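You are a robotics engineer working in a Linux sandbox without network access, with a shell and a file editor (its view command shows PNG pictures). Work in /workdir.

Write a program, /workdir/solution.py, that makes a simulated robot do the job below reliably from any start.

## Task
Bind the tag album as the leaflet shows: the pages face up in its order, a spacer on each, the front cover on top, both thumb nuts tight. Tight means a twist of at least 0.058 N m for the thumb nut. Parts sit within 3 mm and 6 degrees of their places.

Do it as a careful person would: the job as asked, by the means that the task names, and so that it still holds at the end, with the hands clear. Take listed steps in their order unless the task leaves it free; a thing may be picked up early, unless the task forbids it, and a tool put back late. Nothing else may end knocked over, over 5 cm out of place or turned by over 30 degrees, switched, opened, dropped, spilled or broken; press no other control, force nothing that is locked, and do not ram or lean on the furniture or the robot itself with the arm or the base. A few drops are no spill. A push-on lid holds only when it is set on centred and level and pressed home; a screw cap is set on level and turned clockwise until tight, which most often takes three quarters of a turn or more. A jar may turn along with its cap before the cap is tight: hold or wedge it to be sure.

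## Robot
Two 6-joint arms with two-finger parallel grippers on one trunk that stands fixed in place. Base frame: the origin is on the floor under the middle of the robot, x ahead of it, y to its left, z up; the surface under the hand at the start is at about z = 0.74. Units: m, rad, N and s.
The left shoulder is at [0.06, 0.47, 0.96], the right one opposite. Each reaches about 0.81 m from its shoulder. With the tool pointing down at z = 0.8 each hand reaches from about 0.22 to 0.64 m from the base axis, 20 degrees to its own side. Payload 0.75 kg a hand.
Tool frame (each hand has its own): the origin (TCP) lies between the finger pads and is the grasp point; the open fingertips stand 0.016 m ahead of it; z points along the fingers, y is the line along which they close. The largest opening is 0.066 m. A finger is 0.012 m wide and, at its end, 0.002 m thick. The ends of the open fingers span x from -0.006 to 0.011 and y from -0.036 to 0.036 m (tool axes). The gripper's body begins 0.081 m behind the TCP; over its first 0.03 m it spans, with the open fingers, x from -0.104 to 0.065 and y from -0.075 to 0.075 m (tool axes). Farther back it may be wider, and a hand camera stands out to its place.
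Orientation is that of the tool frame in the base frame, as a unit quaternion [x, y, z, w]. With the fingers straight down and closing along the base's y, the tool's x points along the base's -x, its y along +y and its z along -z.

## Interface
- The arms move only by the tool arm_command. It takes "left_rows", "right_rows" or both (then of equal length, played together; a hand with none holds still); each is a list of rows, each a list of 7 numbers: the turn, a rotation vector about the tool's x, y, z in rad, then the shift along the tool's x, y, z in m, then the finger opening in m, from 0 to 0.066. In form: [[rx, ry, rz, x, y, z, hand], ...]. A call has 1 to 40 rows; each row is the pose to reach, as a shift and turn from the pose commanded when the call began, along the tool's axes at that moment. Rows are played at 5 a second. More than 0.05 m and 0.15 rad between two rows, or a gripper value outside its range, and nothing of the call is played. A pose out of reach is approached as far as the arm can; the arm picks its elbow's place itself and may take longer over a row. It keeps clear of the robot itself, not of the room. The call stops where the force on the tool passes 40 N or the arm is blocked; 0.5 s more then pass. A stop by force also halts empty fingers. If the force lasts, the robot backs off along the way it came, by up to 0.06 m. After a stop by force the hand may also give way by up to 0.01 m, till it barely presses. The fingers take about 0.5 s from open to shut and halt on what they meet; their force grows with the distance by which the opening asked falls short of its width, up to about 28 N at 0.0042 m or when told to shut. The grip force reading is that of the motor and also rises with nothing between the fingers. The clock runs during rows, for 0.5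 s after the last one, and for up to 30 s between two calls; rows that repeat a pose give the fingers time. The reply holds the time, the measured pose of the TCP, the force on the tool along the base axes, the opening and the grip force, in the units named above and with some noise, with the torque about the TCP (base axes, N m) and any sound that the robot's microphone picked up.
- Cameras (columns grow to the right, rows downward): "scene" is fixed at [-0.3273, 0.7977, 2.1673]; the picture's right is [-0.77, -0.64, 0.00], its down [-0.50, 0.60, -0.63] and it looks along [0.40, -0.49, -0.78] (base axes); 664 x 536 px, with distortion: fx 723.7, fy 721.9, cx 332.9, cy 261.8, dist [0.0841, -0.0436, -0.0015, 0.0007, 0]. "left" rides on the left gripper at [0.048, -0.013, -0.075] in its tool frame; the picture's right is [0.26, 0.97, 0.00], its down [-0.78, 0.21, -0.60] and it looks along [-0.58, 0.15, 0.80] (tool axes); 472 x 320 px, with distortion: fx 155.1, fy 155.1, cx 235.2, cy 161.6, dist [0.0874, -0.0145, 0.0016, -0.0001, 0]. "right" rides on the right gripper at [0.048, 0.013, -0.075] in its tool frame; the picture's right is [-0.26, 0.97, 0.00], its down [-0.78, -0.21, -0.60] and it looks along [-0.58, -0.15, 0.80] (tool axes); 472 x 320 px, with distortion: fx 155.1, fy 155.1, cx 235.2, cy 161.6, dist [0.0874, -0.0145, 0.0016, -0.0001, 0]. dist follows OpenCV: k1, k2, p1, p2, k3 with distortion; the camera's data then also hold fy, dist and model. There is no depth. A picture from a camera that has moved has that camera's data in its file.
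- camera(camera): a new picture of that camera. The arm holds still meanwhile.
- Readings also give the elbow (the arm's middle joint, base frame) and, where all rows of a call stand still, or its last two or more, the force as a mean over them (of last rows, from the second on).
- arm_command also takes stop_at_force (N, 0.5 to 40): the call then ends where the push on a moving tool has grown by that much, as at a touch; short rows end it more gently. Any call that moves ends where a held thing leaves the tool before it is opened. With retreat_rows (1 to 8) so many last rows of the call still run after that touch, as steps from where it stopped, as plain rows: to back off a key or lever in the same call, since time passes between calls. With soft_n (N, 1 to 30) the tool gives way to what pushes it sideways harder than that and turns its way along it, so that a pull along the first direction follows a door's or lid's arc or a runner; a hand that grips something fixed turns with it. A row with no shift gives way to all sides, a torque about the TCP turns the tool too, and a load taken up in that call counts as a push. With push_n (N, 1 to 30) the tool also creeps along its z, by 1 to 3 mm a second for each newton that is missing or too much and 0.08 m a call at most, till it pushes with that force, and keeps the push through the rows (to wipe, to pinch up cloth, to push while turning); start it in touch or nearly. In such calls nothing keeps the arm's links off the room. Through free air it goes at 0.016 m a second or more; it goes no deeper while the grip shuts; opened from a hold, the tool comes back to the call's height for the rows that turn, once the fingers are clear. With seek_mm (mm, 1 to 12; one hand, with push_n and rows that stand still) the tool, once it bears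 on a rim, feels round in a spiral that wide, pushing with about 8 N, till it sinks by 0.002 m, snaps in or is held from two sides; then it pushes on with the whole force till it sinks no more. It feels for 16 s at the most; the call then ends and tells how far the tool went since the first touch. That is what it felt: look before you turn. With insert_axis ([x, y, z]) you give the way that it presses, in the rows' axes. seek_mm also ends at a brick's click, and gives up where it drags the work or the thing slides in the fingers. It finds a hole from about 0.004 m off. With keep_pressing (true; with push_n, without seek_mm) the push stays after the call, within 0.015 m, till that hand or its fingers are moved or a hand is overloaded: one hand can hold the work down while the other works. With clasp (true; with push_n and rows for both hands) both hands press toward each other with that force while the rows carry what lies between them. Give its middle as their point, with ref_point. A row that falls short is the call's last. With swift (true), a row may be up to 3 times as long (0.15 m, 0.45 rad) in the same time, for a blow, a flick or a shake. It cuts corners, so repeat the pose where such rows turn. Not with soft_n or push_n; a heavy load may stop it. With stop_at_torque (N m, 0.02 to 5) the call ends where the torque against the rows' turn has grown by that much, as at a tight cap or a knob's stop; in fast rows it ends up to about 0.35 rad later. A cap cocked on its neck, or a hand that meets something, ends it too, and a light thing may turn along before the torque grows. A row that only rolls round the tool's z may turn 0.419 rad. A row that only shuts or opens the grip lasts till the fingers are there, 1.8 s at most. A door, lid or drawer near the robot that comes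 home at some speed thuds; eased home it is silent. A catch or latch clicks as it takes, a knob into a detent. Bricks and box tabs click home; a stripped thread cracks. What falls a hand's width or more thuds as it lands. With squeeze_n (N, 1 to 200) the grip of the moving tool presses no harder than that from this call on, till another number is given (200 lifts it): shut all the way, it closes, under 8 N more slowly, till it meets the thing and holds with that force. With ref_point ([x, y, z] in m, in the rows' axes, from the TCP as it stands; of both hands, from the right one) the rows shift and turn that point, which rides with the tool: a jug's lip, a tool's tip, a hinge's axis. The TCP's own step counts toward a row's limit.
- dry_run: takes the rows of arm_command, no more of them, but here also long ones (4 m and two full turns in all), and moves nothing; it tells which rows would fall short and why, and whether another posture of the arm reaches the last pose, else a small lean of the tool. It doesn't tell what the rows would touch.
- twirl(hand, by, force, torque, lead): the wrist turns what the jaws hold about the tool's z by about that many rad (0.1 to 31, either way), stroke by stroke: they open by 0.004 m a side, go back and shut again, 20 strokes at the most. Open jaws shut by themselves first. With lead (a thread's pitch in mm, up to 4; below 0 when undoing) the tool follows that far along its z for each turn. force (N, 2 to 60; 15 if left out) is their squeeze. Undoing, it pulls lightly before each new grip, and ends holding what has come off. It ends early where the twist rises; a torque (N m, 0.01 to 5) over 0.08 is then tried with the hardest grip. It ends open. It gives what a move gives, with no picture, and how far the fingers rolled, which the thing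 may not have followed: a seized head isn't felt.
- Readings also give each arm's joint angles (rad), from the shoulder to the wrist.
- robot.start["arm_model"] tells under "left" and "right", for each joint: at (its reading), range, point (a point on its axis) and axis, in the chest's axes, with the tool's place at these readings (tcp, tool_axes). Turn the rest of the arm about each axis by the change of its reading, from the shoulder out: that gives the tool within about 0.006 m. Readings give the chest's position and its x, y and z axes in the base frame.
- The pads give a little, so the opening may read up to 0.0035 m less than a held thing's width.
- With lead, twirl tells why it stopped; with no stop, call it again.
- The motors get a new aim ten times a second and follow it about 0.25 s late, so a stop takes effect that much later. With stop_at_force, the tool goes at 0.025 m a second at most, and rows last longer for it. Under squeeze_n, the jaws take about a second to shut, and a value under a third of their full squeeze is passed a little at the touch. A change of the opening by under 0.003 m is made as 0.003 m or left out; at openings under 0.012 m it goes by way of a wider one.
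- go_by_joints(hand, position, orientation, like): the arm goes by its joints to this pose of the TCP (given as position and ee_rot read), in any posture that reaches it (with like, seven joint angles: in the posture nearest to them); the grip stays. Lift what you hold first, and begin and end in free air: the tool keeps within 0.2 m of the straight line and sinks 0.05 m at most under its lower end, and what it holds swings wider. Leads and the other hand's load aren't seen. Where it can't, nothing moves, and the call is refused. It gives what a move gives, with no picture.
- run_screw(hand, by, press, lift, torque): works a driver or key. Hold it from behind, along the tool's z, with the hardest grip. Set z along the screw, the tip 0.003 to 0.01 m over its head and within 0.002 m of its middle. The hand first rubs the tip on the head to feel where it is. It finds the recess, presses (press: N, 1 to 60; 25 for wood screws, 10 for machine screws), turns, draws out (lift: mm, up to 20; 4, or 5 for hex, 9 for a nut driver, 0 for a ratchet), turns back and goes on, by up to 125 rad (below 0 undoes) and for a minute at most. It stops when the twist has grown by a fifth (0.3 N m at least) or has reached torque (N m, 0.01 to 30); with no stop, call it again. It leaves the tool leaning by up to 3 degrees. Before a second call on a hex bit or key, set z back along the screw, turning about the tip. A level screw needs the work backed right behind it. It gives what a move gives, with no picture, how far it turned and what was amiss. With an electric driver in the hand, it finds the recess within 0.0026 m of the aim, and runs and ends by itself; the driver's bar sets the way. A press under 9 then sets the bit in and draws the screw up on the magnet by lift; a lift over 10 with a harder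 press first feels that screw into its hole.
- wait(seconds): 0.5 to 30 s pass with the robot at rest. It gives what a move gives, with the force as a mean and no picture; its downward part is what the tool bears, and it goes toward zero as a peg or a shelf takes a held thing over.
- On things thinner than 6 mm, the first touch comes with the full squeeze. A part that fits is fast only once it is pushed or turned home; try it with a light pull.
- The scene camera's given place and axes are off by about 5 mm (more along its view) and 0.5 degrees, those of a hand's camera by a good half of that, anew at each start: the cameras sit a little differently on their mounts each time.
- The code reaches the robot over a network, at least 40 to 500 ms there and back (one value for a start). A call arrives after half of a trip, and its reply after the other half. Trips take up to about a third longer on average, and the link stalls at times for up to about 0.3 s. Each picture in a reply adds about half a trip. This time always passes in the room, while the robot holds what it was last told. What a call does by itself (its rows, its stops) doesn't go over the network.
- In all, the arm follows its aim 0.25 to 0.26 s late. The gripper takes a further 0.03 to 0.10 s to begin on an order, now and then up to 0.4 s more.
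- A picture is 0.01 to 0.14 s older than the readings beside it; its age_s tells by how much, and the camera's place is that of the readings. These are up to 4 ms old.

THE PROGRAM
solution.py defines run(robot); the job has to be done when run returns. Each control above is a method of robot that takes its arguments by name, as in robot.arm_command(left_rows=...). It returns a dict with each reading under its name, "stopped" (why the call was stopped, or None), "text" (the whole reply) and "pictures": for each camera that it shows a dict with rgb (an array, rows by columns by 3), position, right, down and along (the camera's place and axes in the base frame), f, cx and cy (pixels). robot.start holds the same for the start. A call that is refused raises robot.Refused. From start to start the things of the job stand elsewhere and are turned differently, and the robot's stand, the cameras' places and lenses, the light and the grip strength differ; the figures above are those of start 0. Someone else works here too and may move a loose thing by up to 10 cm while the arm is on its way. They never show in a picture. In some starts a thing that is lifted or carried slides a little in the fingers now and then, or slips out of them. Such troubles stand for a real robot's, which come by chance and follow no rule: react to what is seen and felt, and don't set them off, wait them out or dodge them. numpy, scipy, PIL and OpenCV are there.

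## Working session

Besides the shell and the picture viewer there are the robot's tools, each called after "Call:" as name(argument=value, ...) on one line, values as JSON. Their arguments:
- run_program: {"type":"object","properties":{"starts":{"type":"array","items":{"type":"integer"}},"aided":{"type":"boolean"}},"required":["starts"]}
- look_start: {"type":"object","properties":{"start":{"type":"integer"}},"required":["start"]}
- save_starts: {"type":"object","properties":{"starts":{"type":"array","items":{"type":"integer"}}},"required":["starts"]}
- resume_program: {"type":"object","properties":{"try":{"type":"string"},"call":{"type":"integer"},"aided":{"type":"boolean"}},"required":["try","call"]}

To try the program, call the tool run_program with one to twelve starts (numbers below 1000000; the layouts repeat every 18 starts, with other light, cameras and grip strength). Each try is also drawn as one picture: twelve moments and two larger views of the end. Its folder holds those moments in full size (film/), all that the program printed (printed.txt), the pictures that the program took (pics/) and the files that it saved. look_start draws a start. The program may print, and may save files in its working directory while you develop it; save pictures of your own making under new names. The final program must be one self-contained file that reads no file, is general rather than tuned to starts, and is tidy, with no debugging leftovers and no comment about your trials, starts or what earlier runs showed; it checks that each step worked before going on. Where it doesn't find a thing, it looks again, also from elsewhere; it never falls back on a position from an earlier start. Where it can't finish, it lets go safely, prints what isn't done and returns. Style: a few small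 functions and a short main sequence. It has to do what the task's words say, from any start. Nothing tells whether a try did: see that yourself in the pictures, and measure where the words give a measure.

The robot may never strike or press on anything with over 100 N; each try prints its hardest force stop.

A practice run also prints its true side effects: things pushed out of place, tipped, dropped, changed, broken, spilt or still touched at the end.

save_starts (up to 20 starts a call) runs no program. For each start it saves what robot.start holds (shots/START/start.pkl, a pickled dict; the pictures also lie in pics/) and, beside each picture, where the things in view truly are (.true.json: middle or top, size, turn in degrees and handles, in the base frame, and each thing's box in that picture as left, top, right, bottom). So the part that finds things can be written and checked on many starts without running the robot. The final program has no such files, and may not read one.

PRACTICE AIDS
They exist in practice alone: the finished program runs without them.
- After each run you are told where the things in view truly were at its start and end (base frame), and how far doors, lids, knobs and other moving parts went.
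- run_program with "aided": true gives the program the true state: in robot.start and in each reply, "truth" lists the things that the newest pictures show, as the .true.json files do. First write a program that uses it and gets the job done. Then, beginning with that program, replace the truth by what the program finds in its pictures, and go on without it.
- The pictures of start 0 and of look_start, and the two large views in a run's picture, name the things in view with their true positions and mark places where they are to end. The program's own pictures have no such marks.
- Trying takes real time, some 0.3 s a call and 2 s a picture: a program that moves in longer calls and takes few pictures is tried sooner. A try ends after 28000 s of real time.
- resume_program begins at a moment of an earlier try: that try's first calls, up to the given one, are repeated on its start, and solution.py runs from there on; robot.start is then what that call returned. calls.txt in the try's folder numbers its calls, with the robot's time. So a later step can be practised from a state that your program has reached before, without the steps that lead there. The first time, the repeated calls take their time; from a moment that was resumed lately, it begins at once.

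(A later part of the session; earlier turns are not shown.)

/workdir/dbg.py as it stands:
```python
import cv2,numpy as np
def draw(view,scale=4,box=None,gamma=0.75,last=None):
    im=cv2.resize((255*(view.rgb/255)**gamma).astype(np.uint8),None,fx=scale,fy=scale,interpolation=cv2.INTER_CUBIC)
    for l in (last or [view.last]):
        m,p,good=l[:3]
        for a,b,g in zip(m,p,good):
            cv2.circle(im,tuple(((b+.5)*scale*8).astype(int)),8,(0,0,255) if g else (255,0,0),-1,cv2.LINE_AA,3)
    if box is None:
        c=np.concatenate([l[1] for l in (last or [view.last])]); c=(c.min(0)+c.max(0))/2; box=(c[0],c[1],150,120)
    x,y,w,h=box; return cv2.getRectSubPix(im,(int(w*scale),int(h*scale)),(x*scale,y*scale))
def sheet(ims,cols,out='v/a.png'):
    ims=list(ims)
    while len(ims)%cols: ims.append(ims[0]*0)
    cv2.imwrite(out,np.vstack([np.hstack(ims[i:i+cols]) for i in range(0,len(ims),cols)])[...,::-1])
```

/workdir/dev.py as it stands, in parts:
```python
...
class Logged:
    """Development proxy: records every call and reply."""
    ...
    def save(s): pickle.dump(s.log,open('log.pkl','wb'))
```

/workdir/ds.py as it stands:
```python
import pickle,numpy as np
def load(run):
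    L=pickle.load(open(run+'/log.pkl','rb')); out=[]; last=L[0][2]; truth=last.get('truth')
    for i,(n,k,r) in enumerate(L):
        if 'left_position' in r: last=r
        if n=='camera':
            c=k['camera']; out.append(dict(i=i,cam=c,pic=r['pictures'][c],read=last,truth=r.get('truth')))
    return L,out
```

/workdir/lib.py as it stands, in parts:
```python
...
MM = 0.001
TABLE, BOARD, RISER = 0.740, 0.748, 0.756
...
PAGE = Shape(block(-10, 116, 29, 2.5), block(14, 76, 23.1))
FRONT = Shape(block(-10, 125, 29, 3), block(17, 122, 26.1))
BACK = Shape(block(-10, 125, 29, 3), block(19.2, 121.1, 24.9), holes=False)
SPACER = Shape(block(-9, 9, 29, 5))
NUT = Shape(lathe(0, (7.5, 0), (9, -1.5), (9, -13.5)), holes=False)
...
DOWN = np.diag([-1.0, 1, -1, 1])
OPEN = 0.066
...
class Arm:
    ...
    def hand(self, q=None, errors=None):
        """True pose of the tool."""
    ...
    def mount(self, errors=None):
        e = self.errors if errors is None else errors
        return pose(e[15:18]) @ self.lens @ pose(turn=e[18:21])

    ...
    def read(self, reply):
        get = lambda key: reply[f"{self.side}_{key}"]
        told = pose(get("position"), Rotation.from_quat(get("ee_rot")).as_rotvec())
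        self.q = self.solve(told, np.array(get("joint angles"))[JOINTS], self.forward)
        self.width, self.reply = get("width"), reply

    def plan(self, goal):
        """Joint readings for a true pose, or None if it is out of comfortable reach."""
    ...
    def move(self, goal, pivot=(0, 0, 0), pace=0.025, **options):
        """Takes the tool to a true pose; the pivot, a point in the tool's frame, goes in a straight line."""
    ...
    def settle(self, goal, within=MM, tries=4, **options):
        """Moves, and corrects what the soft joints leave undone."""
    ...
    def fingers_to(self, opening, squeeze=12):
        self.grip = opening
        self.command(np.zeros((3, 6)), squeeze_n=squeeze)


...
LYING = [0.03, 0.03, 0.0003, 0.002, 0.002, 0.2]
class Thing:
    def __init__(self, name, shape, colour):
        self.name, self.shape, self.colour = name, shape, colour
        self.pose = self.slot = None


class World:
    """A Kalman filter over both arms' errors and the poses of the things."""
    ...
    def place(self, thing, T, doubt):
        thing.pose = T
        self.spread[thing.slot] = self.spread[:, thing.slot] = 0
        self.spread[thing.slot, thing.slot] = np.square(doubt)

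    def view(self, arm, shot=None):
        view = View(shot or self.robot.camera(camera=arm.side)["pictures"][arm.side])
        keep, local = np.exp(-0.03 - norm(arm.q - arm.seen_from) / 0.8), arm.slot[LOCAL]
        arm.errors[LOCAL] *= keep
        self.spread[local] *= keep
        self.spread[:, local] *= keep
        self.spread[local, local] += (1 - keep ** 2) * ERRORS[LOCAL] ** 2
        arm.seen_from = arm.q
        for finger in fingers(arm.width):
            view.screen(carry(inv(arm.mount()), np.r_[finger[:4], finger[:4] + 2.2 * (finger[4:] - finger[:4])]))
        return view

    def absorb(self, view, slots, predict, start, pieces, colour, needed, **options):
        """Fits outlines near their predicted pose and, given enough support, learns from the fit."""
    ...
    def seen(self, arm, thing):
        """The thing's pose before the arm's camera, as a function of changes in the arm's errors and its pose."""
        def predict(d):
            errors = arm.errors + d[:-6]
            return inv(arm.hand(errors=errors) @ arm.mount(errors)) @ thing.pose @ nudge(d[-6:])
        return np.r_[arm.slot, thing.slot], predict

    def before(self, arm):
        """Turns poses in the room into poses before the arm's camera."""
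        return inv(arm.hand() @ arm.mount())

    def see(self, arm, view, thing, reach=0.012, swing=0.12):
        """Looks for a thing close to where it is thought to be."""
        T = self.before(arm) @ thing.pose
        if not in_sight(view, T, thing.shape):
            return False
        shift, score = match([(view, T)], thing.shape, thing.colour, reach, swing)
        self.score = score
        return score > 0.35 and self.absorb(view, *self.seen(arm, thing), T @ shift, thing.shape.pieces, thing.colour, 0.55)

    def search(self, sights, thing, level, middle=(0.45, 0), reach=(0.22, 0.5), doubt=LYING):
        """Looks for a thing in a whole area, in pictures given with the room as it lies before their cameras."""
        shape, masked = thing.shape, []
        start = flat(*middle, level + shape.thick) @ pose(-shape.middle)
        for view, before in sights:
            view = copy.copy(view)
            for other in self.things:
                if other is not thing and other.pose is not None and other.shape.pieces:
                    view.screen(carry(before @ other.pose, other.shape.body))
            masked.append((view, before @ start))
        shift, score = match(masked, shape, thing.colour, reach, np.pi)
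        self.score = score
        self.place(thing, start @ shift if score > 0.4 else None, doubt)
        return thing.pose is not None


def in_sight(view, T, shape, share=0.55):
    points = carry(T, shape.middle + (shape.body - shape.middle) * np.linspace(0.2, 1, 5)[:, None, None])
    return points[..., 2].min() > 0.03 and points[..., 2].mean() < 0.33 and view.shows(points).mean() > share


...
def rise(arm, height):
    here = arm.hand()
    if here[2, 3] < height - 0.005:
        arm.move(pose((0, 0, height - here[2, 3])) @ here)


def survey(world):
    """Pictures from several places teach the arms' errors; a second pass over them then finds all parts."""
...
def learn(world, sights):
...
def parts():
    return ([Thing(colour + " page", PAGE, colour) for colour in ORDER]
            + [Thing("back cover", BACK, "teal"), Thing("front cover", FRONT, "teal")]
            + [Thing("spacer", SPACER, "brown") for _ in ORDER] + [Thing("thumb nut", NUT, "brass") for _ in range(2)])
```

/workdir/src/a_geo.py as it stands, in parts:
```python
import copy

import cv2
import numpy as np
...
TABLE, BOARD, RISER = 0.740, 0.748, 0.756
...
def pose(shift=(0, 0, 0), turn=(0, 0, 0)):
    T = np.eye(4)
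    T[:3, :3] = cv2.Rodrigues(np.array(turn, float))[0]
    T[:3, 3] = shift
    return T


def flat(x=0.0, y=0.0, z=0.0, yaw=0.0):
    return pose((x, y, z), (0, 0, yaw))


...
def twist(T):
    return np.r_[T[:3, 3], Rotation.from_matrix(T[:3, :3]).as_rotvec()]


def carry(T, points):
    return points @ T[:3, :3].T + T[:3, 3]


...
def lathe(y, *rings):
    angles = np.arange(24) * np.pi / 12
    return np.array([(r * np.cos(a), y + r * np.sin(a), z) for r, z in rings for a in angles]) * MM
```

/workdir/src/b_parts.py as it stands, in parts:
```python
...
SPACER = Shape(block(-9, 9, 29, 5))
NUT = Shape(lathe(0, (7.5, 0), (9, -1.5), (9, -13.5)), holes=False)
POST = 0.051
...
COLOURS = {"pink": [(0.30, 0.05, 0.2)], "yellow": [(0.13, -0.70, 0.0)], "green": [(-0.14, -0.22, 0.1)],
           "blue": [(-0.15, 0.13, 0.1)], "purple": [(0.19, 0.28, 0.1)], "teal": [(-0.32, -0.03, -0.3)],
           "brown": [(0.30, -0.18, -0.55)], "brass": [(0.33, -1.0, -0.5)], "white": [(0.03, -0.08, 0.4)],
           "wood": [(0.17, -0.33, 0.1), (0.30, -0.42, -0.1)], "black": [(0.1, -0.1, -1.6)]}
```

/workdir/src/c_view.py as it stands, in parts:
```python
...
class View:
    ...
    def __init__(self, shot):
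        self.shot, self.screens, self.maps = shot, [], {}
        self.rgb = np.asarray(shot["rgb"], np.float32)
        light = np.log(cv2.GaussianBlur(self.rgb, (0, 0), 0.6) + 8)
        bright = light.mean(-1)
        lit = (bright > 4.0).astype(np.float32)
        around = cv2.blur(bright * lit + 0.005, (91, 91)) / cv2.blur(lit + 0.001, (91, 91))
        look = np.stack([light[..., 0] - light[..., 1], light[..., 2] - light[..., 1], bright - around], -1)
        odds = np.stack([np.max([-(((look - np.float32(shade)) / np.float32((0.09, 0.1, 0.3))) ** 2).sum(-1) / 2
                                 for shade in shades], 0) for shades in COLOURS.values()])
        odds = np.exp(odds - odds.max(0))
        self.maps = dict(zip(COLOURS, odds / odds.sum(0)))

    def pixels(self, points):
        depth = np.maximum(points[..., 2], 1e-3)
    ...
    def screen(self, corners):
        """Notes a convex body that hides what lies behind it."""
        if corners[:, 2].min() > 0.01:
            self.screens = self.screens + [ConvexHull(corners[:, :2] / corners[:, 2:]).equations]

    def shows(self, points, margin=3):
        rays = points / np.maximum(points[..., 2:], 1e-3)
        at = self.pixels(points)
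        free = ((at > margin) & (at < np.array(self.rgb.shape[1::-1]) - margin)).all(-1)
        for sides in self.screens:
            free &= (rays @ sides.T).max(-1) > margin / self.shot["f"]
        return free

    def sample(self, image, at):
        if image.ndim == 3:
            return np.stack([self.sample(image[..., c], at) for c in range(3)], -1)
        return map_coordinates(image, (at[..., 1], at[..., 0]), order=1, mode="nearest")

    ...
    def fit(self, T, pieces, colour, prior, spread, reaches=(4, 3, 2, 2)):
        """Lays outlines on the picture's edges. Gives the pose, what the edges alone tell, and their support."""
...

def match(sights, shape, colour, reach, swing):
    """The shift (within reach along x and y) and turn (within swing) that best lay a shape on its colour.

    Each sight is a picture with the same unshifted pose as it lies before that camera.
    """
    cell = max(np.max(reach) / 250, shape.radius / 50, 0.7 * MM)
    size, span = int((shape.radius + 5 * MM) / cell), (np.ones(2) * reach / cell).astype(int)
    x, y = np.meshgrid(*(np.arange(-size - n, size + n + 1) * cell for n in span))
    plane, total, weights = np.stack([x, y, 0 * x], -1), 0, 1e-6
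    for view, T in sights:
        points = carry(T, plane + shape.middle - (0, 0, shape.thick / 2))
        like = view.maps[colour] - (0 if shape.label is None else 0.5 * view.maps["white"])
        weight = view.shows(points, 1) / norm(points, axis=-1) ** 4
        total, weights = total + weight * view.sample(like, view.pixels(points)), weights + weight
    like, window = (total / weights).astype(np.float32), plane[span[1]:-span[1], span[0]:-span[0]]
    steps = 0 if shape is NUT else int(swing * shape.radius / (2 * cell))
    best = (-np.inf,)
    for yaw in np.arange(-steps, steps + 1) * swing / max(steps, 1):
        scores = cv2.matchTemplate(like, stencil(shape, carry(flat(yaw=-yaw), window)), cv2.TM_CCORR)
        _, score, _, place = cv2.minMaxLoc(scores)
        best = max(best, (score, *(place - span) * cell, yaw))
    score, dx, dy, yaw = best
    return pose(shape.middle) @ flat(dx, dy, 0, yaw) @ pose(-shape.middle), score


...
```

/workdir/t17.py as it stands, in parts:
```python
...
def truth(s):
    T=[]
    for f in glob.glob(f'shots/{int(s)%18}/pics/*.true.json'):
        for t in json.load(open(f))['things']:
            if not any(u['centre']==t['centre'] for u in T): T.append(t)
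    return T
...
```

```bash
cd /workdir; cat > t18.py <<'E'
from t17 import *
import os
np.set_printoptions(precision=2)
ims=[]; S={}
def look(v):
    light=np.log(cv2.GaussianBlur(v.rgb,(0,0),0.6)+8); b=light.mean(-1); lit=(b>4).astype(np.float32)
    ar=cv2.blur(b*lit+0.005,(91,91))/cv2.blur(lit+0.001,(91,91))
    return np.stack([light[...,0]-light[...,1],light[...,2]-light[...,1],b-ar],-1)
for run in ['runs/007_start12','runs/007_start3','runs/007_start6','runs/007_start9','runs/006_start0']:
    L,D=load(run)
    class R: start=L[0][2]
    W=World(R,parts()); A=dict(zip(('left','right'),W.arms)); TT=truth(run.split('start')[1])
    if '006' in run: D=[d for h in A for d in [d for d in D if d['cam']==h][5:]]
    sights=[(A[d['cam']],d['read'],d['pic']) for d in D]
    learn(W,[s for h in A for s in [s for s in sights if s[0].side==h][:6]]); print()
    fr=[t for t in TT if t['name']=='front cover'][0]; off=carry(W.things[6].pose,np.array([.0575,0,0]))[:2]-fr['centre'][:2]
    for th,t in zip(W.things[-2:],[t for t in TT if t['name']=='thumb nut']): W.place(th,flat(*(off+t['centre'][:2]),BOARD+NUT.thick),[.002,.002,.001,.002,.002,.01])
    n=0
    for a,r,shot in sights[::-1]:
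        a.read(r); v=W.view(a,shot); F=look(v)
        for th in W.things:
            T=W.before(a)@th.pose
            if not in_sight(v,T,th.shape): continue
            if th.shape is NUT: ok=W.absorb(v,*W.seen(a,th),T,NUT.pieces,'brass',0.5)
            else: ok=W.see(a,v,th)
            if not ok: continue
            T=W.before(a)@th.pose; g=np.random.rand(60,3)
            P={PAGE:g*(18,16,0)+(-7,-8,0),FRONT:g*(20,16,0)+(-7,-8,0),BACK:g*(20,10,0)+(-7,-5,0),SPACER:g*(12,16,0)+(-6,-8,0),NUT:g*(10,10,-11)+(-5,-5,-1)}[th.shape]*MM
            for k,P in [(th.colour,P)]+([('white',(g*(50,40,0)+(20,-20,0))*MM)] if th.shape.label is not None else [])+[('wood',(g*(20,5,0)+(-10,36,-10))*MM)]:
                P=carry(T,P); P=P[v.shows(P)]; S.setdefault(k,[]).append(v.sample(F,v.pixels(P)))
            if th.shape is NUT and n<6:
                c=v.pixels(T[:3,3]); n+=1
                f=lambda im:cv2.resize(cv2.getRectSubPix(im,(36,36),tuple(c)),None,fx=4,fy=4,interpolation=cv2.INTER_CUBIC)
                ims.append(np.hstack([f(shot['rgb']),f((np.stack([v.maps['brass'],v.maps['yellow'],v.maps['brown']],-1)*255).astype(np.uint8))]))
pickle.dump(S,open('col.pkl','wb'))
from scipy.cluster.vq import kmeans2
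for k,v in S.items():
    v=np.concatenate(v); c,l=kmeans2(v*(1,1,.33),4 if k=='brass' else 2,minit='++',seed=0)
    print(k,len(v),np.percentile(v,[5,50,95],axis=0).T.round(2).tolist(),'|',(c*(1,1,3)).round(2).tolist(),np.bincount(l))
sheet(ims,6)
E
python3 t18.py | grep -v 'page 0' | sed 's/0000000[0-9]*//g; s/\([0-9]\.[0-9][0-9]\)[0-9]*/\1/g'
```

```text
yellow 1005 [[0.09, 0.15, 0.19], [-0.76, -0.7, -0.63], [-0.06, 0.04, 0.17]] | [[0.16, -0.71, 0.04], [0.1, -0.62, 0.05]] [860 145]
white 8976 [[-0.02, 0.04, 0.12], [-0.18, -0.1, -0.01], [0.04, 0.32, 0.53]] | [[0.01, -0.06, 0.34], [0.07, -0.15, 0.27]] [4700 4276]
wood 16190 [[0.11, 0.18, 0.29], [-0.39, -0.31, -0.19], [-0.18, 0.09, 0.31]] | [[0.23, -0.35, -0.04], [0.15, -0.27, 0.17]] [6881 9309]
blue 1708 [[-0.22, -0.16, -0.09], [0.09, 0.15, 0.21], [-0.14, 0.04, 0.18]] | [[-0.18, 0.16, 0.0], [-0.12, 0.12, 0.07]] [1024  684]
teal 2182 [[-0.4, -0.33, -0.15], [-0.13, -0.04, 0.02], [-0.44, -0.19, -0.06]] | [[-0.33, -0.04, -0.2], [0.15, -0.48, -0.58]] [2109   73]
brown 7693 [[0.22, 0.31, 0.36], [-0.29, -0.21, -0.13], [-0.6, -0.43, -0.32]] | [[0.26, -0.16, -0.46], [0.32, -0.24, -0.43]] [2903 4790]
brass 2745 [[0.05, 0.26, 0.38], [-1.03, -0.8, -0.39], [-0.73, -0.33, 0.34]] | [[0.21, -0.7, -0.12], [0.07, -0.36, 0.3], [0.36, -1.02, -0.66], [0.28, -0.84, -0.43]] [ 875  275  416 1179]
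purple 1460 [[0.18, 0.2, 0.27], [0.2, 0.26, 0.31], [-0.2, 0.07, 0.19]] | [[0.22, 0.24, 0.11], [0.19, 0.28, -0.07]] [958 502]
pink 1034 [[0.23, 0.32, 0.45], [-0.03, 0.03, 0.07], [-0.05, 0.18, 0.34]] | [[0.3, 0.03, 0.22], [0.4, 0.02, 0.04]] [711 323]
green 780 [[-0.2, -0.16, -0.12], [-0.29, -0.23, -0.2], [-0.26, -0.03, 0.15]] | [[-0.17, -0.26, -0.18], [-0.15, -0.23, 0.01]] [246 534]
```

View /workdir/v/a.png

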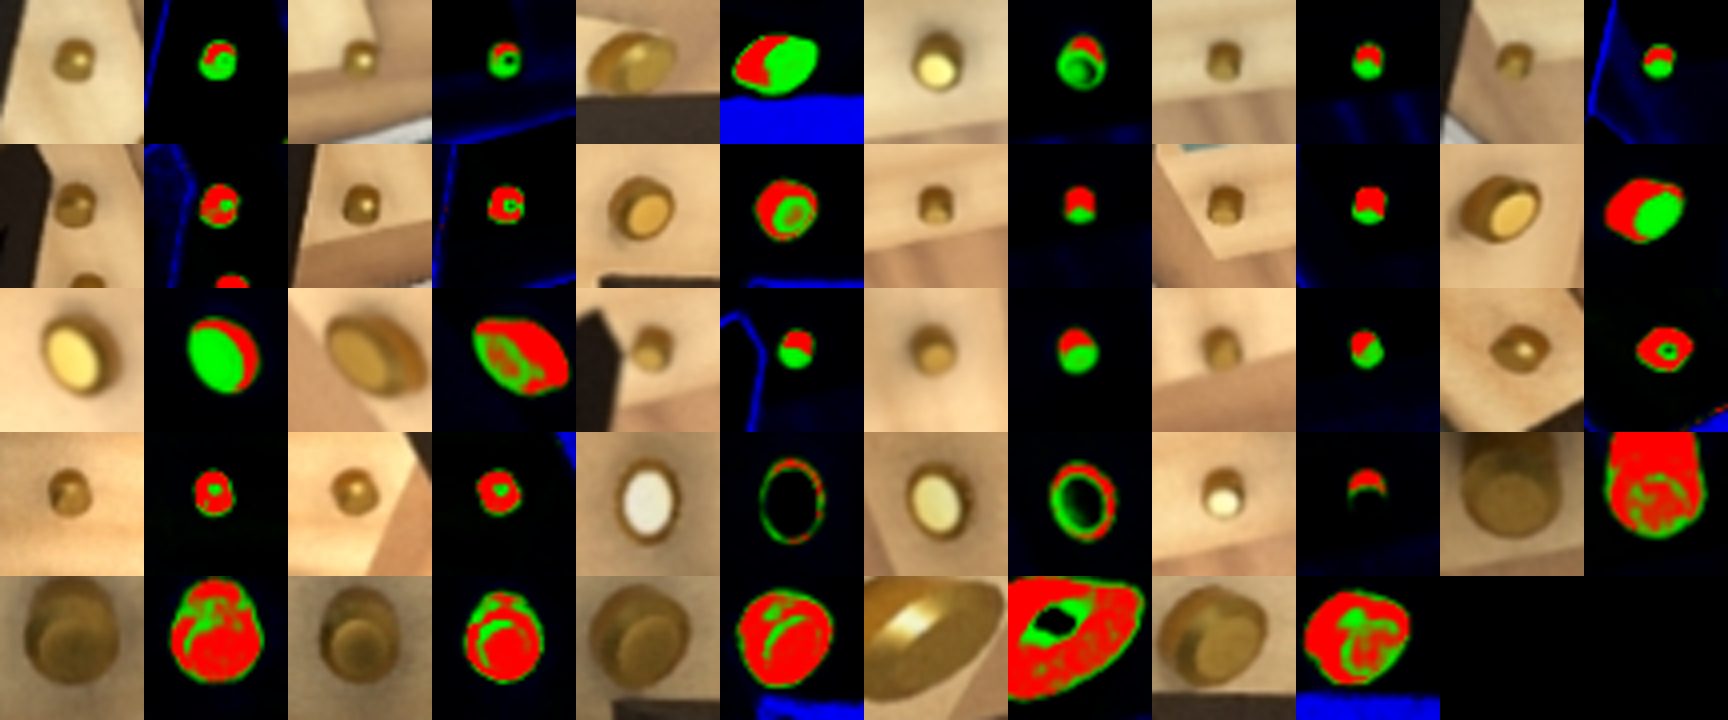

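```bash
cd /workdir; python3 - <<'E'
s=open('src/b_parts.py').read()
s=s[:s.index('COLOURS')]+'''COLOURS = {"pink": (0.33, 0.03, 0.15), "yellow": (0.15, -0.68, 0.03), "green": (-0.16, -0.24, -0.03),
           "blue": (-0.16, 0.15, 0.04), "purple": (0.20, 0.26, 0.05), "teal": (-0.33, -0.04, -0.2),
           "brown": (0.30, -0.20, -0.48), "brass": (0.30, -0.88, -0.45), "white": (0.04, -0.10, 0.3),
           "board": (0.15, -0.28, 0.15), "table": (0.26, -0.38, -0.05), "black": (0.1, -0.1, -1.6)}
'''
s=s.replace("lathe(0, (7.5, 0), (9, -1.5), (9, -13.5))","lathe(0, (6.5, 0), (9, -3), (9, -13.5))")
open('src/b_parts.py','w').write(s)
s=open('src/c_view.py').read()
s=s.replace('''        odds = np.stack([np.max([-(((look - np.float32(shade)) / np.float32((0.09, 0.1, 0.3))) ** 2).sum(-1) / 2
                                 for shade in shades], 0) for shades in COLOURS.values()])''','''        scale = np.float32((0.09, 0.1, 0.3))
        odds = np.float32(list(COLOURS.values())) / scale
        odds = np.moveaxis(look / scale @ odds.T - (odds ** 2).sum(1) / 2, -1, 0)''')
s=s.replace("odds / odds.sum(0)))\n","odds / odds.sum(0)))\n        self.maps[\"yellow\"] += self.maps[\"brass\"]\n")
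s=s.replace("def match(sights, shape, colour, reach, swing):","def match(sights, shape, colour, reach, swing, taken=()):")
s=s.replace("as it lies before that camera.\n","as it lies before that camera. Taken are bodies,\n    in that pose's frame, that account for the colour where they lie.\n")
s=s.replace('''    steps = 0 if shape is NUT''','''    for body in taken:
        corners = cv2.convexHull(((body - shape.middle)[:, :2] / cell + span + size).round().astype(np.int32))
        cv2.fillConvexPoly(like, corners, 0)
    steps = 0 if shape is NUT''')
s=s.replace('''        if corners[:, 2].min() > 0.01:
            self.screens = self.screens + [ConvexHull(corners[:, :2] / corners[:, 2:]).equations]''','''        self.screens.append(ConvexHull(corners[:, :2] / corners[:, 2:]).equations)''')
s=s.replace("self.shot, self.screens, self.maps = shot, [], {}","self.shot, self.screens = shot, []")
open('src/c_view.py','w').write(s)
s=open('src/a_geo.py').read().replace('import copy\n\n',''); open('src/a_geo.py','w').write(s)
s=open('src/e_world.py').read()
a=s.index('        shape, masked = thing'); b=s.index('        self.score = score\n        self.place(thing, start')
s=s[:a]+'''        shape = thing.shape
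        start = flat(*middle, level + shape.thick) @ pose(-shape.middle)
        taken = [carry(inv(start) @ other.pose, other.shape.body) for other in self.things
                 if other is not thing and other.pose is not None and other.colour == thing.colour]
        shift, score = match([(view, before @ start) for view, before in sights], shape, thing.colour, reach, np.pi, taken)
'''+s[b:]
s=s.replace('''        return score > 0.35 and self.absorb(view, *self.seen(arm, thing), T @ shift, thing.shape.pieces, thing.colour, 0.55)
''','''        return score > 0.3 and self.absorb(view, *self.seen(arm, thing), T @ shift, thing.shape.pieces, thing.colour, 0.55)
''')
open('src/e_world.py','w').write(s)
s=open('src/f_survey.py').read()
s=s.replace('Thing("thumb nut", NUT, "brass")','Thing("thumb nut", NUT, "yellow")')
open('src/f_survey.py','w').write(s)
E
cat > src/g_grasp.py <<'E'


# ---------------------------------------------------------------- taking and moving parts

def up(height):
    return pose((0, 0, height))


def hold_at(x, z, yaw=0.0, lean=0.0, y=0.0):
    """A tool pose in a part's frame, with the middle of the fingertips at (x, y, z)."""
    return flat(x, y, z, yaw) @ pose(turn=(0, lean, 0)) @ DOWN @ pose((-0.003, 0, -0.0157 - 0.005 * abs(np.sin(lean))))


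def look(world, arm, thing, others=True):
    view = world.view(arm)
    world.loosen(thing, 0.001, 0.01)
    found = world.see(arm, view, thing)
    for other in world.things if others else ():
        if other is not thing and other.pose is not None and other.loose:
            world.see(arm, view, other)
    return found


def take(world, arm, thing, grasp, opening=OPEN, squeeze=12):
    rise(arm, 0.84)
    arm.grip = opening
    for height in (0.07, 0.03):
        arm.settle(up(height) @ thing.pose @ grasp, 0.003, 2)
        print('look', look(world, arm, thing))
    arm.settle(up(0.014) @ thing.pose @ grasp, 0.0015)
    print('look', look(world, arm, thing))
    arm.settle(thing.pose @ grasp, pace=0.005)
    print('miss', twist(inv(thing.pose @ grasp) @ arm.hand()) * 1e3)
    print('look', look(world, arm, thing))
    arm.fingers_to(0.0, squeeze)
    print('width', arm.width, arm.reply[arm.side + '_grasp_force'])
    return inv(arm.hand()) @ thing.pose


def in_hand(world, arm, view, thing, held):
    """Where a held thing now lies in the tool's frame, or None if it is not there."""
    before = inv(arm.mount())
    shift, score = match([(view, before @ held)], thing.shape, thing.colour, 0.012, 0.1)
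    doubt = np.diag([0.004, 0.001, 0.002, 0.03, 0.08, 0.02]) ** 2
    found = view.fit(before @ held @ shift, thing.shape.pieces, thing.colour, before @ held, doubt)
    print('in hand', round(score, 2), found and (round(found[3], 2), twist(inv(before @ held) @ found[0]) * 1e3))
    return arm.mount() @ found[0] if found and found[3] > 0.5 else None
E
python3 - <<'E'
s=open('/workdir/src/e_world.py').read()
s=s.replace("self.pose = self.slot = None","self.pose, self.slot, self.loose = None, None, True")
s=s.replace("    def view(self, arm, shot","""    def loosen(self, thing, shift, turn):
        self.spread[thing.slot, thing.slot] += np.square([shift, shift, 0, 0, 0, turn])

    def view(self, arm, shot""")
open('/workdir/src/e_world.py','w').write(s)
E
sh mk.sh; time python3 t17.py runs/007_start{12,9} | cut -c1-420; cat > solution.py <<'E'
import sys
sys.path.insert(0,'/workdir')
from dev import Logged
from lib import *
np.set_printoptions(precision=1,suppress=True,linewidth=200)
def tr(robot,name):
    T=robot.log[-1][2].get('truth') or []
    print([(t['centre'],t['yaw'],t['tilt']) for t in T if t['name']==name])
def run(robot):
    robot=Logged(robot)
    try:
        W=World(robot,parts()); survey(W); print(); L,R=W.arms; back=W.things[5]
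        g=hold_at(0,0.025,np.pi)
        held=take(W,L,back,g); L.move(up(0.03)@L.hand(),pace=0.01)
        in_hand(W,L,W.view(L),back,held); tr(robot,'back cover')
        goal=flat(0.32,-0.02,TABLE+0.003,np.pi/2)
        print(L.plan(goal@inv(held)))
        L.settle(up(0.03)@goal@inv(held),0.003)
        in_hand(W,L,W.view(L),back,held); tr(robot,'back cover')
        L.settle(up(0.001)@goal@inv(held),pace=0.006); L.fingers_to(OPEN); W.place(back,goal,LYING)
        L.move(up(0.05)@L.hand()); print(look(W,L,back),twist(inv(goal)@back.pose)*1e3); tr(robot,'back cover')
        pink=W.things[0]; held=take(W,L,pink,hold_at(0.025,-0.006)); L.move(up(0.05)@L.hand(),pace=0.01)
        held=in_hand(W,L,W.view(L),pink,held); pink.pose=None
        for s in (0.05,0.018):
            L.settle(back.pose@pose((s,0,POST+0.0025+0.004))@inv(held)); in_hand(W,L,W.view(L),pink,held); tr(robot,'album page')
        pickle.dump((W.spread,[a.errors for a in W.arms],[t.pose for t in W.things],held),open('w.pkl','wb'))
        L.settle(back.pose@pose((0,0,POST+0.0025+0.004))@inv(held),0.0005); W.view(L); tr(robot,'album page')
        L.settle(back.pose@pose((0,0,POST-0.008))@inv(held),tries=1,pace=0.003); in_hand(W,L,W.view(L),pink,held); tr(robot,'album page')
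        L.settle(back.pose@pose((0,0,0.0025+0.005))@inv(held),tries=1,pace=0.005); in_hand(W,L,W.view(L),pink,held); tr(robot,'album page')
        L.fingers_to(OPEN); L.move(up(0.06)@L.hand(),pace=0.01); W.view(L); tr(robot,'album page'); tr(robot,'back cover')
    finally: robot.save()
import pickle
E
```

```text
pink page 0.53; yellow page 0.74; green page 0.66; blue page 0.77; purple page 0.64; pink page 0.87; yellow page 0.87; green page 0.85; blue page 0.96; purple page 0.96; back cover 0.69; front cover 0.84; spacer 0.7; spacer 0.69; spacer 0.68; spacer 0.63; spacer 0.61; thumb nut 0.66; thumb nut 0.56; runs/007_start12 19.351011276245117
pink [1.6 4.6] 1; yellow [5.  2.7] 1; green [-0.1  3.2] 1; blue [6.  3.3] 1; purple [0.2 3.5] 0; back [3.3 2.8] 1; front [4.7 4.3] 0; spacer [0.7 3.9] 0; spacer [1.  2.7] 0; spacer [-1.7  4.4] 1; spacer [4.1 3.2] 1; spacer [5.3 3.6] -2; thumb [5.4 4.3] ; thumb [6.  5.1] ; 
left [  6.9   3.1  -1.2 -48.7   4.9  16.7  23.3  -1.3   0.    1.6  -0.9   0.9   3.1   1.    2.3  -7.6   0.2  10.1   0.7  -1.4 -10. ]
right [  2.2  -1.1   1.9   9.4 -34.4 -26.9  -1.4   3.    2.1  -0.    0.8  -1.2  -5.6  -2.3   2.6  -4.8  -1.6   3.5   2.6   0.7  -3.2]
pink page 0.73; yellow page 0.67; green page 0.63; blue page 0.64; purple page 0.64; pink page 0.83; yellow page 0.83; green page 0.79; blue page 0.73; purple page 0.75; back cover 0.47; front cover 0.57; spacer 0.71; spacer 0.66; spacer 0.63; spacer 0.59; spacer 0.55; thumb nut 0.65; thumb nut 0.56; runs/007_start9 19.493916988372803
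pink [-4.4  0.2] 0; yellow [-1.7 -3.6] 0; green [-5.4 -0.1] 0; blue [-1.6 -2.5] 0; purple [-5.  0.] 0; back [-3.5 -0.4] 1; front [-1.2 -1.1] 0; spacer [-4.4 -0.1] 0; spacer [-2.5 -2.1] 1; spacer [-4.3  0.1] 0; spacer [-4.3  0.5] 0; spacer [-2.7 -2. ] 1; thumb [-1.7 -0.1] ; thumb [-1.9 -1.4] ; 
left [-1.1 -2.6  2.8 -2.3 25.4 24.3 15.7 -5.8 -0.1  0.5  0.1  0.2  0.7  1.1  1.7  1.5  0.1 -0.5  0.5  6.6  4.2]
right [  8.2  -8.    8.4 -15.7  -3.  -50.3  13.8  -7.7  -1.4  -0.7   1.6   0.3  -1.6   0.8  -1.8   1.2  -1.7   0.7   2.4   2.1   5.5]
real	0m39.613s
user	0m38.951s
sys	0m0.695s
```

Call:
run_program(starts=[3], aided=true)

```text
start 3: the program ran to its end; ended at 167 s after 90 calls; force stops 0; side effects: none; picture: runs/008_start3/film.png
truly, at the start (base frame, m): back cover middle [0.43, 0.043, 0.767], turned -86.0 degrees; album page middle [0.511, 0.348, 0.76], turned -87.0 degrees; spine spacer middle [0.319, 0.207, 0.758], turned -87.0 degrees; album page middle [0.325, -0.28, 0.76], turned -90.0 degrees; spine spacer middle [0.419, 0.212, 0.758], turned -87.0 degrees; album page middle [0.312, 0.337, 0.76], turned -87.0 degrees; spine spacer middle [0.519, 0.218, 0.758], turned -87.0 degrees; album page middle [0.425, -0.28, 0.76], turned -90.0 degrees; spine spacer middle [0.325, -0.15, 0.758], turned -90.0 degrees; album page middle [0.412, 0.342, 0.76], turned -87.0 degrees; spine spacer middle [0.425, -0.15, 0.758], turned -90.0 degrees; front cover middle [0.525, -0.28, 0.757], turned -90.0 degrees; thumb nut middle [0.5, -0.155, 0.755], turned 90.0 degrees; thumb nut middle [0.551, -0.17, 0.755], turned -83.0 degrees; page board middle [0.414, 0.307, 0.748], turned -87.0 degrees; cover board middle [0.425, -0.245, 0.748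], turned -90.0 degrees
truly, at the end (base frame, m): back cover middle [0.314, 0.039, 0.767], turned 90.0 degrees; album page middle [0.315, 0.038, 0.747], turned 90.0 degrees; spine spacer middle [0.319, 0.207, 0.758], turned -87.0 degrees; album page middle [0.325, -0.28, 0.76], turned -90.0 degrees; spine spacer middle [0.419, 0.212, 0.758], turned -87.0 degrees; album page middle [0.312, 0.337, 0.76], turned -87.0 degrees; spine spacer middle [0.519, 0.218, 0.758], turned -87.0 degrees; album page middle [0.425, -0.28, 0.76], turned -90.0 degrees; spine spacer middle [0.325, -0.15, 0.758], turned -90.0 degrees; album page middle [0.412, 0.342, 0.76], turned -87.0 degrees; spine spacer middle [0.425, -0.15, 0.758], turned -90.0 degrees; front cover middle [0.525, -0.28, 0.757], turned -90.0 degrees; thumb nut middle [0.5, -0.155, 0.755], turned 90.0 degrees; thumb nut middle [0.551, -0.17, 0.755], turned -83.0 degrees; cover board middle [0.425, -0.245, 0.748], turned -90.0 degrees; page board middle [0.414, 0.307, 0.748], turned -87.0 degrees
pink page 0.79; yellow page 0.76; green page 0.84; blue page 0.75; purple page 0.86; pink page 0.83; yellow page 0.82; green page 0.87; blue page 0.81; purple page 0.9; back cover 0.49; front cover 0.66; spacer 0.68; spacer 0.62; spacer 0.61; spacer 0.61; spacer 0.6; thumb nut 0.67; thumb nut 0.6; 
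look False
look False
look False
miss [-0.8  1.4  2.5 -8.7  2.2 -7.6]
look False
width 0.0382 10.8
in hand 0.57 (np.float64(0.94), array([  0.8,  -1.6,  -0.4,  -5. , -33.3,  18.3]))
[([0.431, 0.041, 0.798], -85.0, 0)]
[ 1.1  0.9  1.  -0.   1.2 -0.4]
in hand 0.63 (np.float64(0.96), array([  0.7,  -1.5,  -0.4,  -1.2, -27.9,  15.9]))
[([0.319, 0.041, 0.795], 91.0, 1)]
False [0. 0. 0. 0. 0. 0.]
[([0.318, 0.038, 0.767], 91.0, 0)]
look True
look True
look True
miss [ 0.4 -0.2 -0.3  1.   0.4  5.4]
look True
width 0.0573 11.2
in hand 0.76 (np.float64(0.94), array([ 0.5,  1.1,  0.3, 28.1, -2.8, -4.9]))
in hand 0.82 (np.float64(0.92), array([ -0.4,   0.2,   0.6, -16.5,   5. ,  -1.8]))
[([0.318, 0.089, 0.801], 90.0, 0), ([0.325, -0.28, 0.76], -90.0, 0), ([0.312, 0.337, 0.76], -87.0, 0), ([0.425, -0.28, 0.76], -90.0, 0), ([0.412, 0.342, 0.76], -87.0, 0)]
in hand 0.82 (np.float64(0.95), array([ -0.3,   0.2,   0.4, -17.8,   2. ,  -2.8]))
[([0.317, 0.057, 0.8], 90.0, 0), ([0.325, -0.28, 0.76], -90.0, 0), ([0.312, 0.337, 0.76], -87.0, 0), ([0.425, -0.28, 0.76], -90.0, 0), ([0.412, 0.342, 0.76], -87.0, 0)]
[([0.318, 0.038, 0.801], 90.0, 0), ([0.325, -0.28, 0.76], -90.0, 0), ([0.312, 0.337, 0.76], -87.0, 0), ([0.425, -0.28, 0.76], -90.0, 0), ([0.412, 0.342, 0.76], -87.0, 0)]
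in hand 0.82 (np.float64(0.94), array([ -0.3,   0.1,   0.6, -10.8,   6.7,  -0.8]))
[([0.318, 0.039, 0.787], 90.0, 0), ([0.325, -0.28, 0.76], -90.0, 0), ([0.312, 0.337, 0.76], -87.0, 0), ([0.425, -0.28, 0.76], -90.0, 0), ([0.412, 0.342, 0.76], -87.0, 0)]
in hand 0.75 (np.float64(0.92), array([-0.1,  0.1,  2.1, -9.6, 57.2, -2. ]))
[([0.318, 0.038, 0.75], 90.0, 3), ([0.325, -0.28, 0.76], -90.0, 0), ([0.312, 0.337, 0.76], -87.0, 0), ([0.425, -0.28, 0.76], -90.0, 0), ([0.412, 0.342, 0.76], -87.0, 0)]
[([0.315, 0.038, 0.747], 90.0, 0), ([0.325, -0.28, 0.76], -90.0, 0), ([0.312, 0.337, 0.76], -87.0, 0), ([0.425, -0.28, 0.76], -90.0, 0), ([0.412, 0.342, 0.76], -87.0, 0)]
[([0.314, 0.039, 0.767], 90.0, 0)]
```

```bash
cd /workdir; ls; ls runs; cat mk.sh; wc -l src/*.py; cat src/a_geo.py src/b_parts.py
```

```text
__pycache__
ba.pkl
ba.py
col.pkl
ctl.py
dbg.py
dev.py
ds.py
kin.py
lib.py
mk.sh
mont.py
pics
runs
shots
solution.py
src
start0
t1.py
t1.txt
t10.py
t11.py
t12.py
t13.py
t14.py
t15.py
t16.py
t17.py
t18.py
t2.py
t3.py
t4.py
t5.py
t6.py
t7.py
t8.py
t9.py
v
vis0.py
002_start0
003_start4
004_start11
004_start4
006_start0
006_start12
006_start16
006_start3
006_start6
006_start9
007_start12
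007_start3
007_start6
007_start9
008_start3
cat src/[a-m]_*.py > lib.py
   53 src/a_geo.py
   31 src/b_parts.py
  142 src/c_view.py
  141 src/d_arm.py
  117 src/e_world.py
   67 src/f_survey.py
   47 src/g_grasp.py
  598 total
import cv2
import numpy as np
from numpy.linalg import inv, norm
from scipy.ndimage import map_coordinates
from scipy.spatial import ConvexHull
from scipy.spatial.transform import Rotation

MM = 0.001
TABLE, BOARD, RISER = 0.740, 0.748, 0.756


# ---------------------------------------------------------------- geometry

def pose(shift=(0, 0, 0), turn=(0, 0, 0)):
    T = np.eye(4)
    T[:3, :3] = cv2.Rodrigues(np.array(turn, float))[0]
    T[:3, 3] = shift
    return T


def flat(x=0.0, y=0.0, z=0.0, yaw=0.0):
    return pose((x, y, z), (0, 0, yaw))


def nudge(step):
    return pose(step[:3], step[3:])


def twist(T):
    return np.r_[T[:3, 3], Rotation.from_matrix(T[:3, :3]).as_rotvec()]


def carry(T, points):
    return points @ T[:3, :3].T + T[:3, 3]


def heading(T):
    return np.arctan2(T[1, 0], T[0, 0])


def slope(function, size, step=1e-5):
    """Value and numerical Jacobian of a function at zero."""
    value = function(np.zeros(size))
    return value, np.stack([(function(d) - value) / step for d in np.eye(size) * step], -1)


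def block(x0, x1, half_width, depth=0.0):
    return np.array([(x, y, z) for x in (x0, x1) for y in (-half_width, half_width) for z in (0, -depth)]) * MM


def lathe(y, *rings):
    angles = np.arange(24) * np.pi / 12
    return np.array([(r * np.cos(a), y + r * np.sin(a), z) for r, z in rings for a in angles]) * MM


# ---------------------------------------------------------------- the parts

class Shape:
    """A part's frame lies on its top face between the holes, with x towards the free end."""

    def __init__(self, body, label=None, holes=True):
        self.body, self.label = body, label
        self.middle = np.r_[body.mean(0)[:2], 0]
        self.radius = norm(body[:, :2] - self.middle[:2], axis=1).max()
        self.thick = -body[:, 2].min()
        gaps = [lathe(y, (3.5, 0)) for y in (-17, 17) if holes] + ([] if label is None else [label])
        self.pieces = [(body, 1)] + [(gap, -1) for gap in gaps]


PAGE = Shape(block(-10, 116, 29, 2.5), block(14, 76, 23.1))
FRONT = Shape(block(-10, 125, 29, 3), block(17, 122, 26.1))
BACK = Shape(block(-10, 125, 29, 3), block(19.2, 121.1, 24.9), holes=False)
SPACER = Shape(block(-9, 9, 29, 5))
NUT = Shape(lathe(0, (6.5, 0), (9, -3), (9, -13.5)), holes=False)
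POST = 0.051
POSTS = [(lathe(y, (1.5, 51), (2.5, 50), (2.5, 30)), 1) for y in (-17, 17)]
FINGER = np.array([(8.8, 0, 15.7), (8.8, 1.5, 15.7), (-1.15, 0, 15.7), (-1.15, 1.5, 15.7),
                   (14.9, 0, -14), (14.9, 13.7, -14), (-11.15, 2.6, -14), (-11.15, 13.7, -14)]) * MM

# log(red / green), log(blue / green), log brightness over the surroundings
COLOURS = {"pink": (0.33, 0.03, 0.15), "yellow": (0.15, -0.68, 0.03), "green": (-0.16, -0.24, -0.03),
           "blue": (-0.16, 0.15, 0.04), "purple": (0.20, 0.26, 0.05), "teal": (-0.33, -0.04, -0.2),
           "brown": (0.30, -0.20, -0.48), "brass": (0.30, -0.88, -0.45), "white": (0.04, -0.10, 0.3),
           "board": (0.15, -0.28, 0.15), "table": (0.26, -0.38, -0.05), "black": (0.1, -0.1, -1.6)}
```

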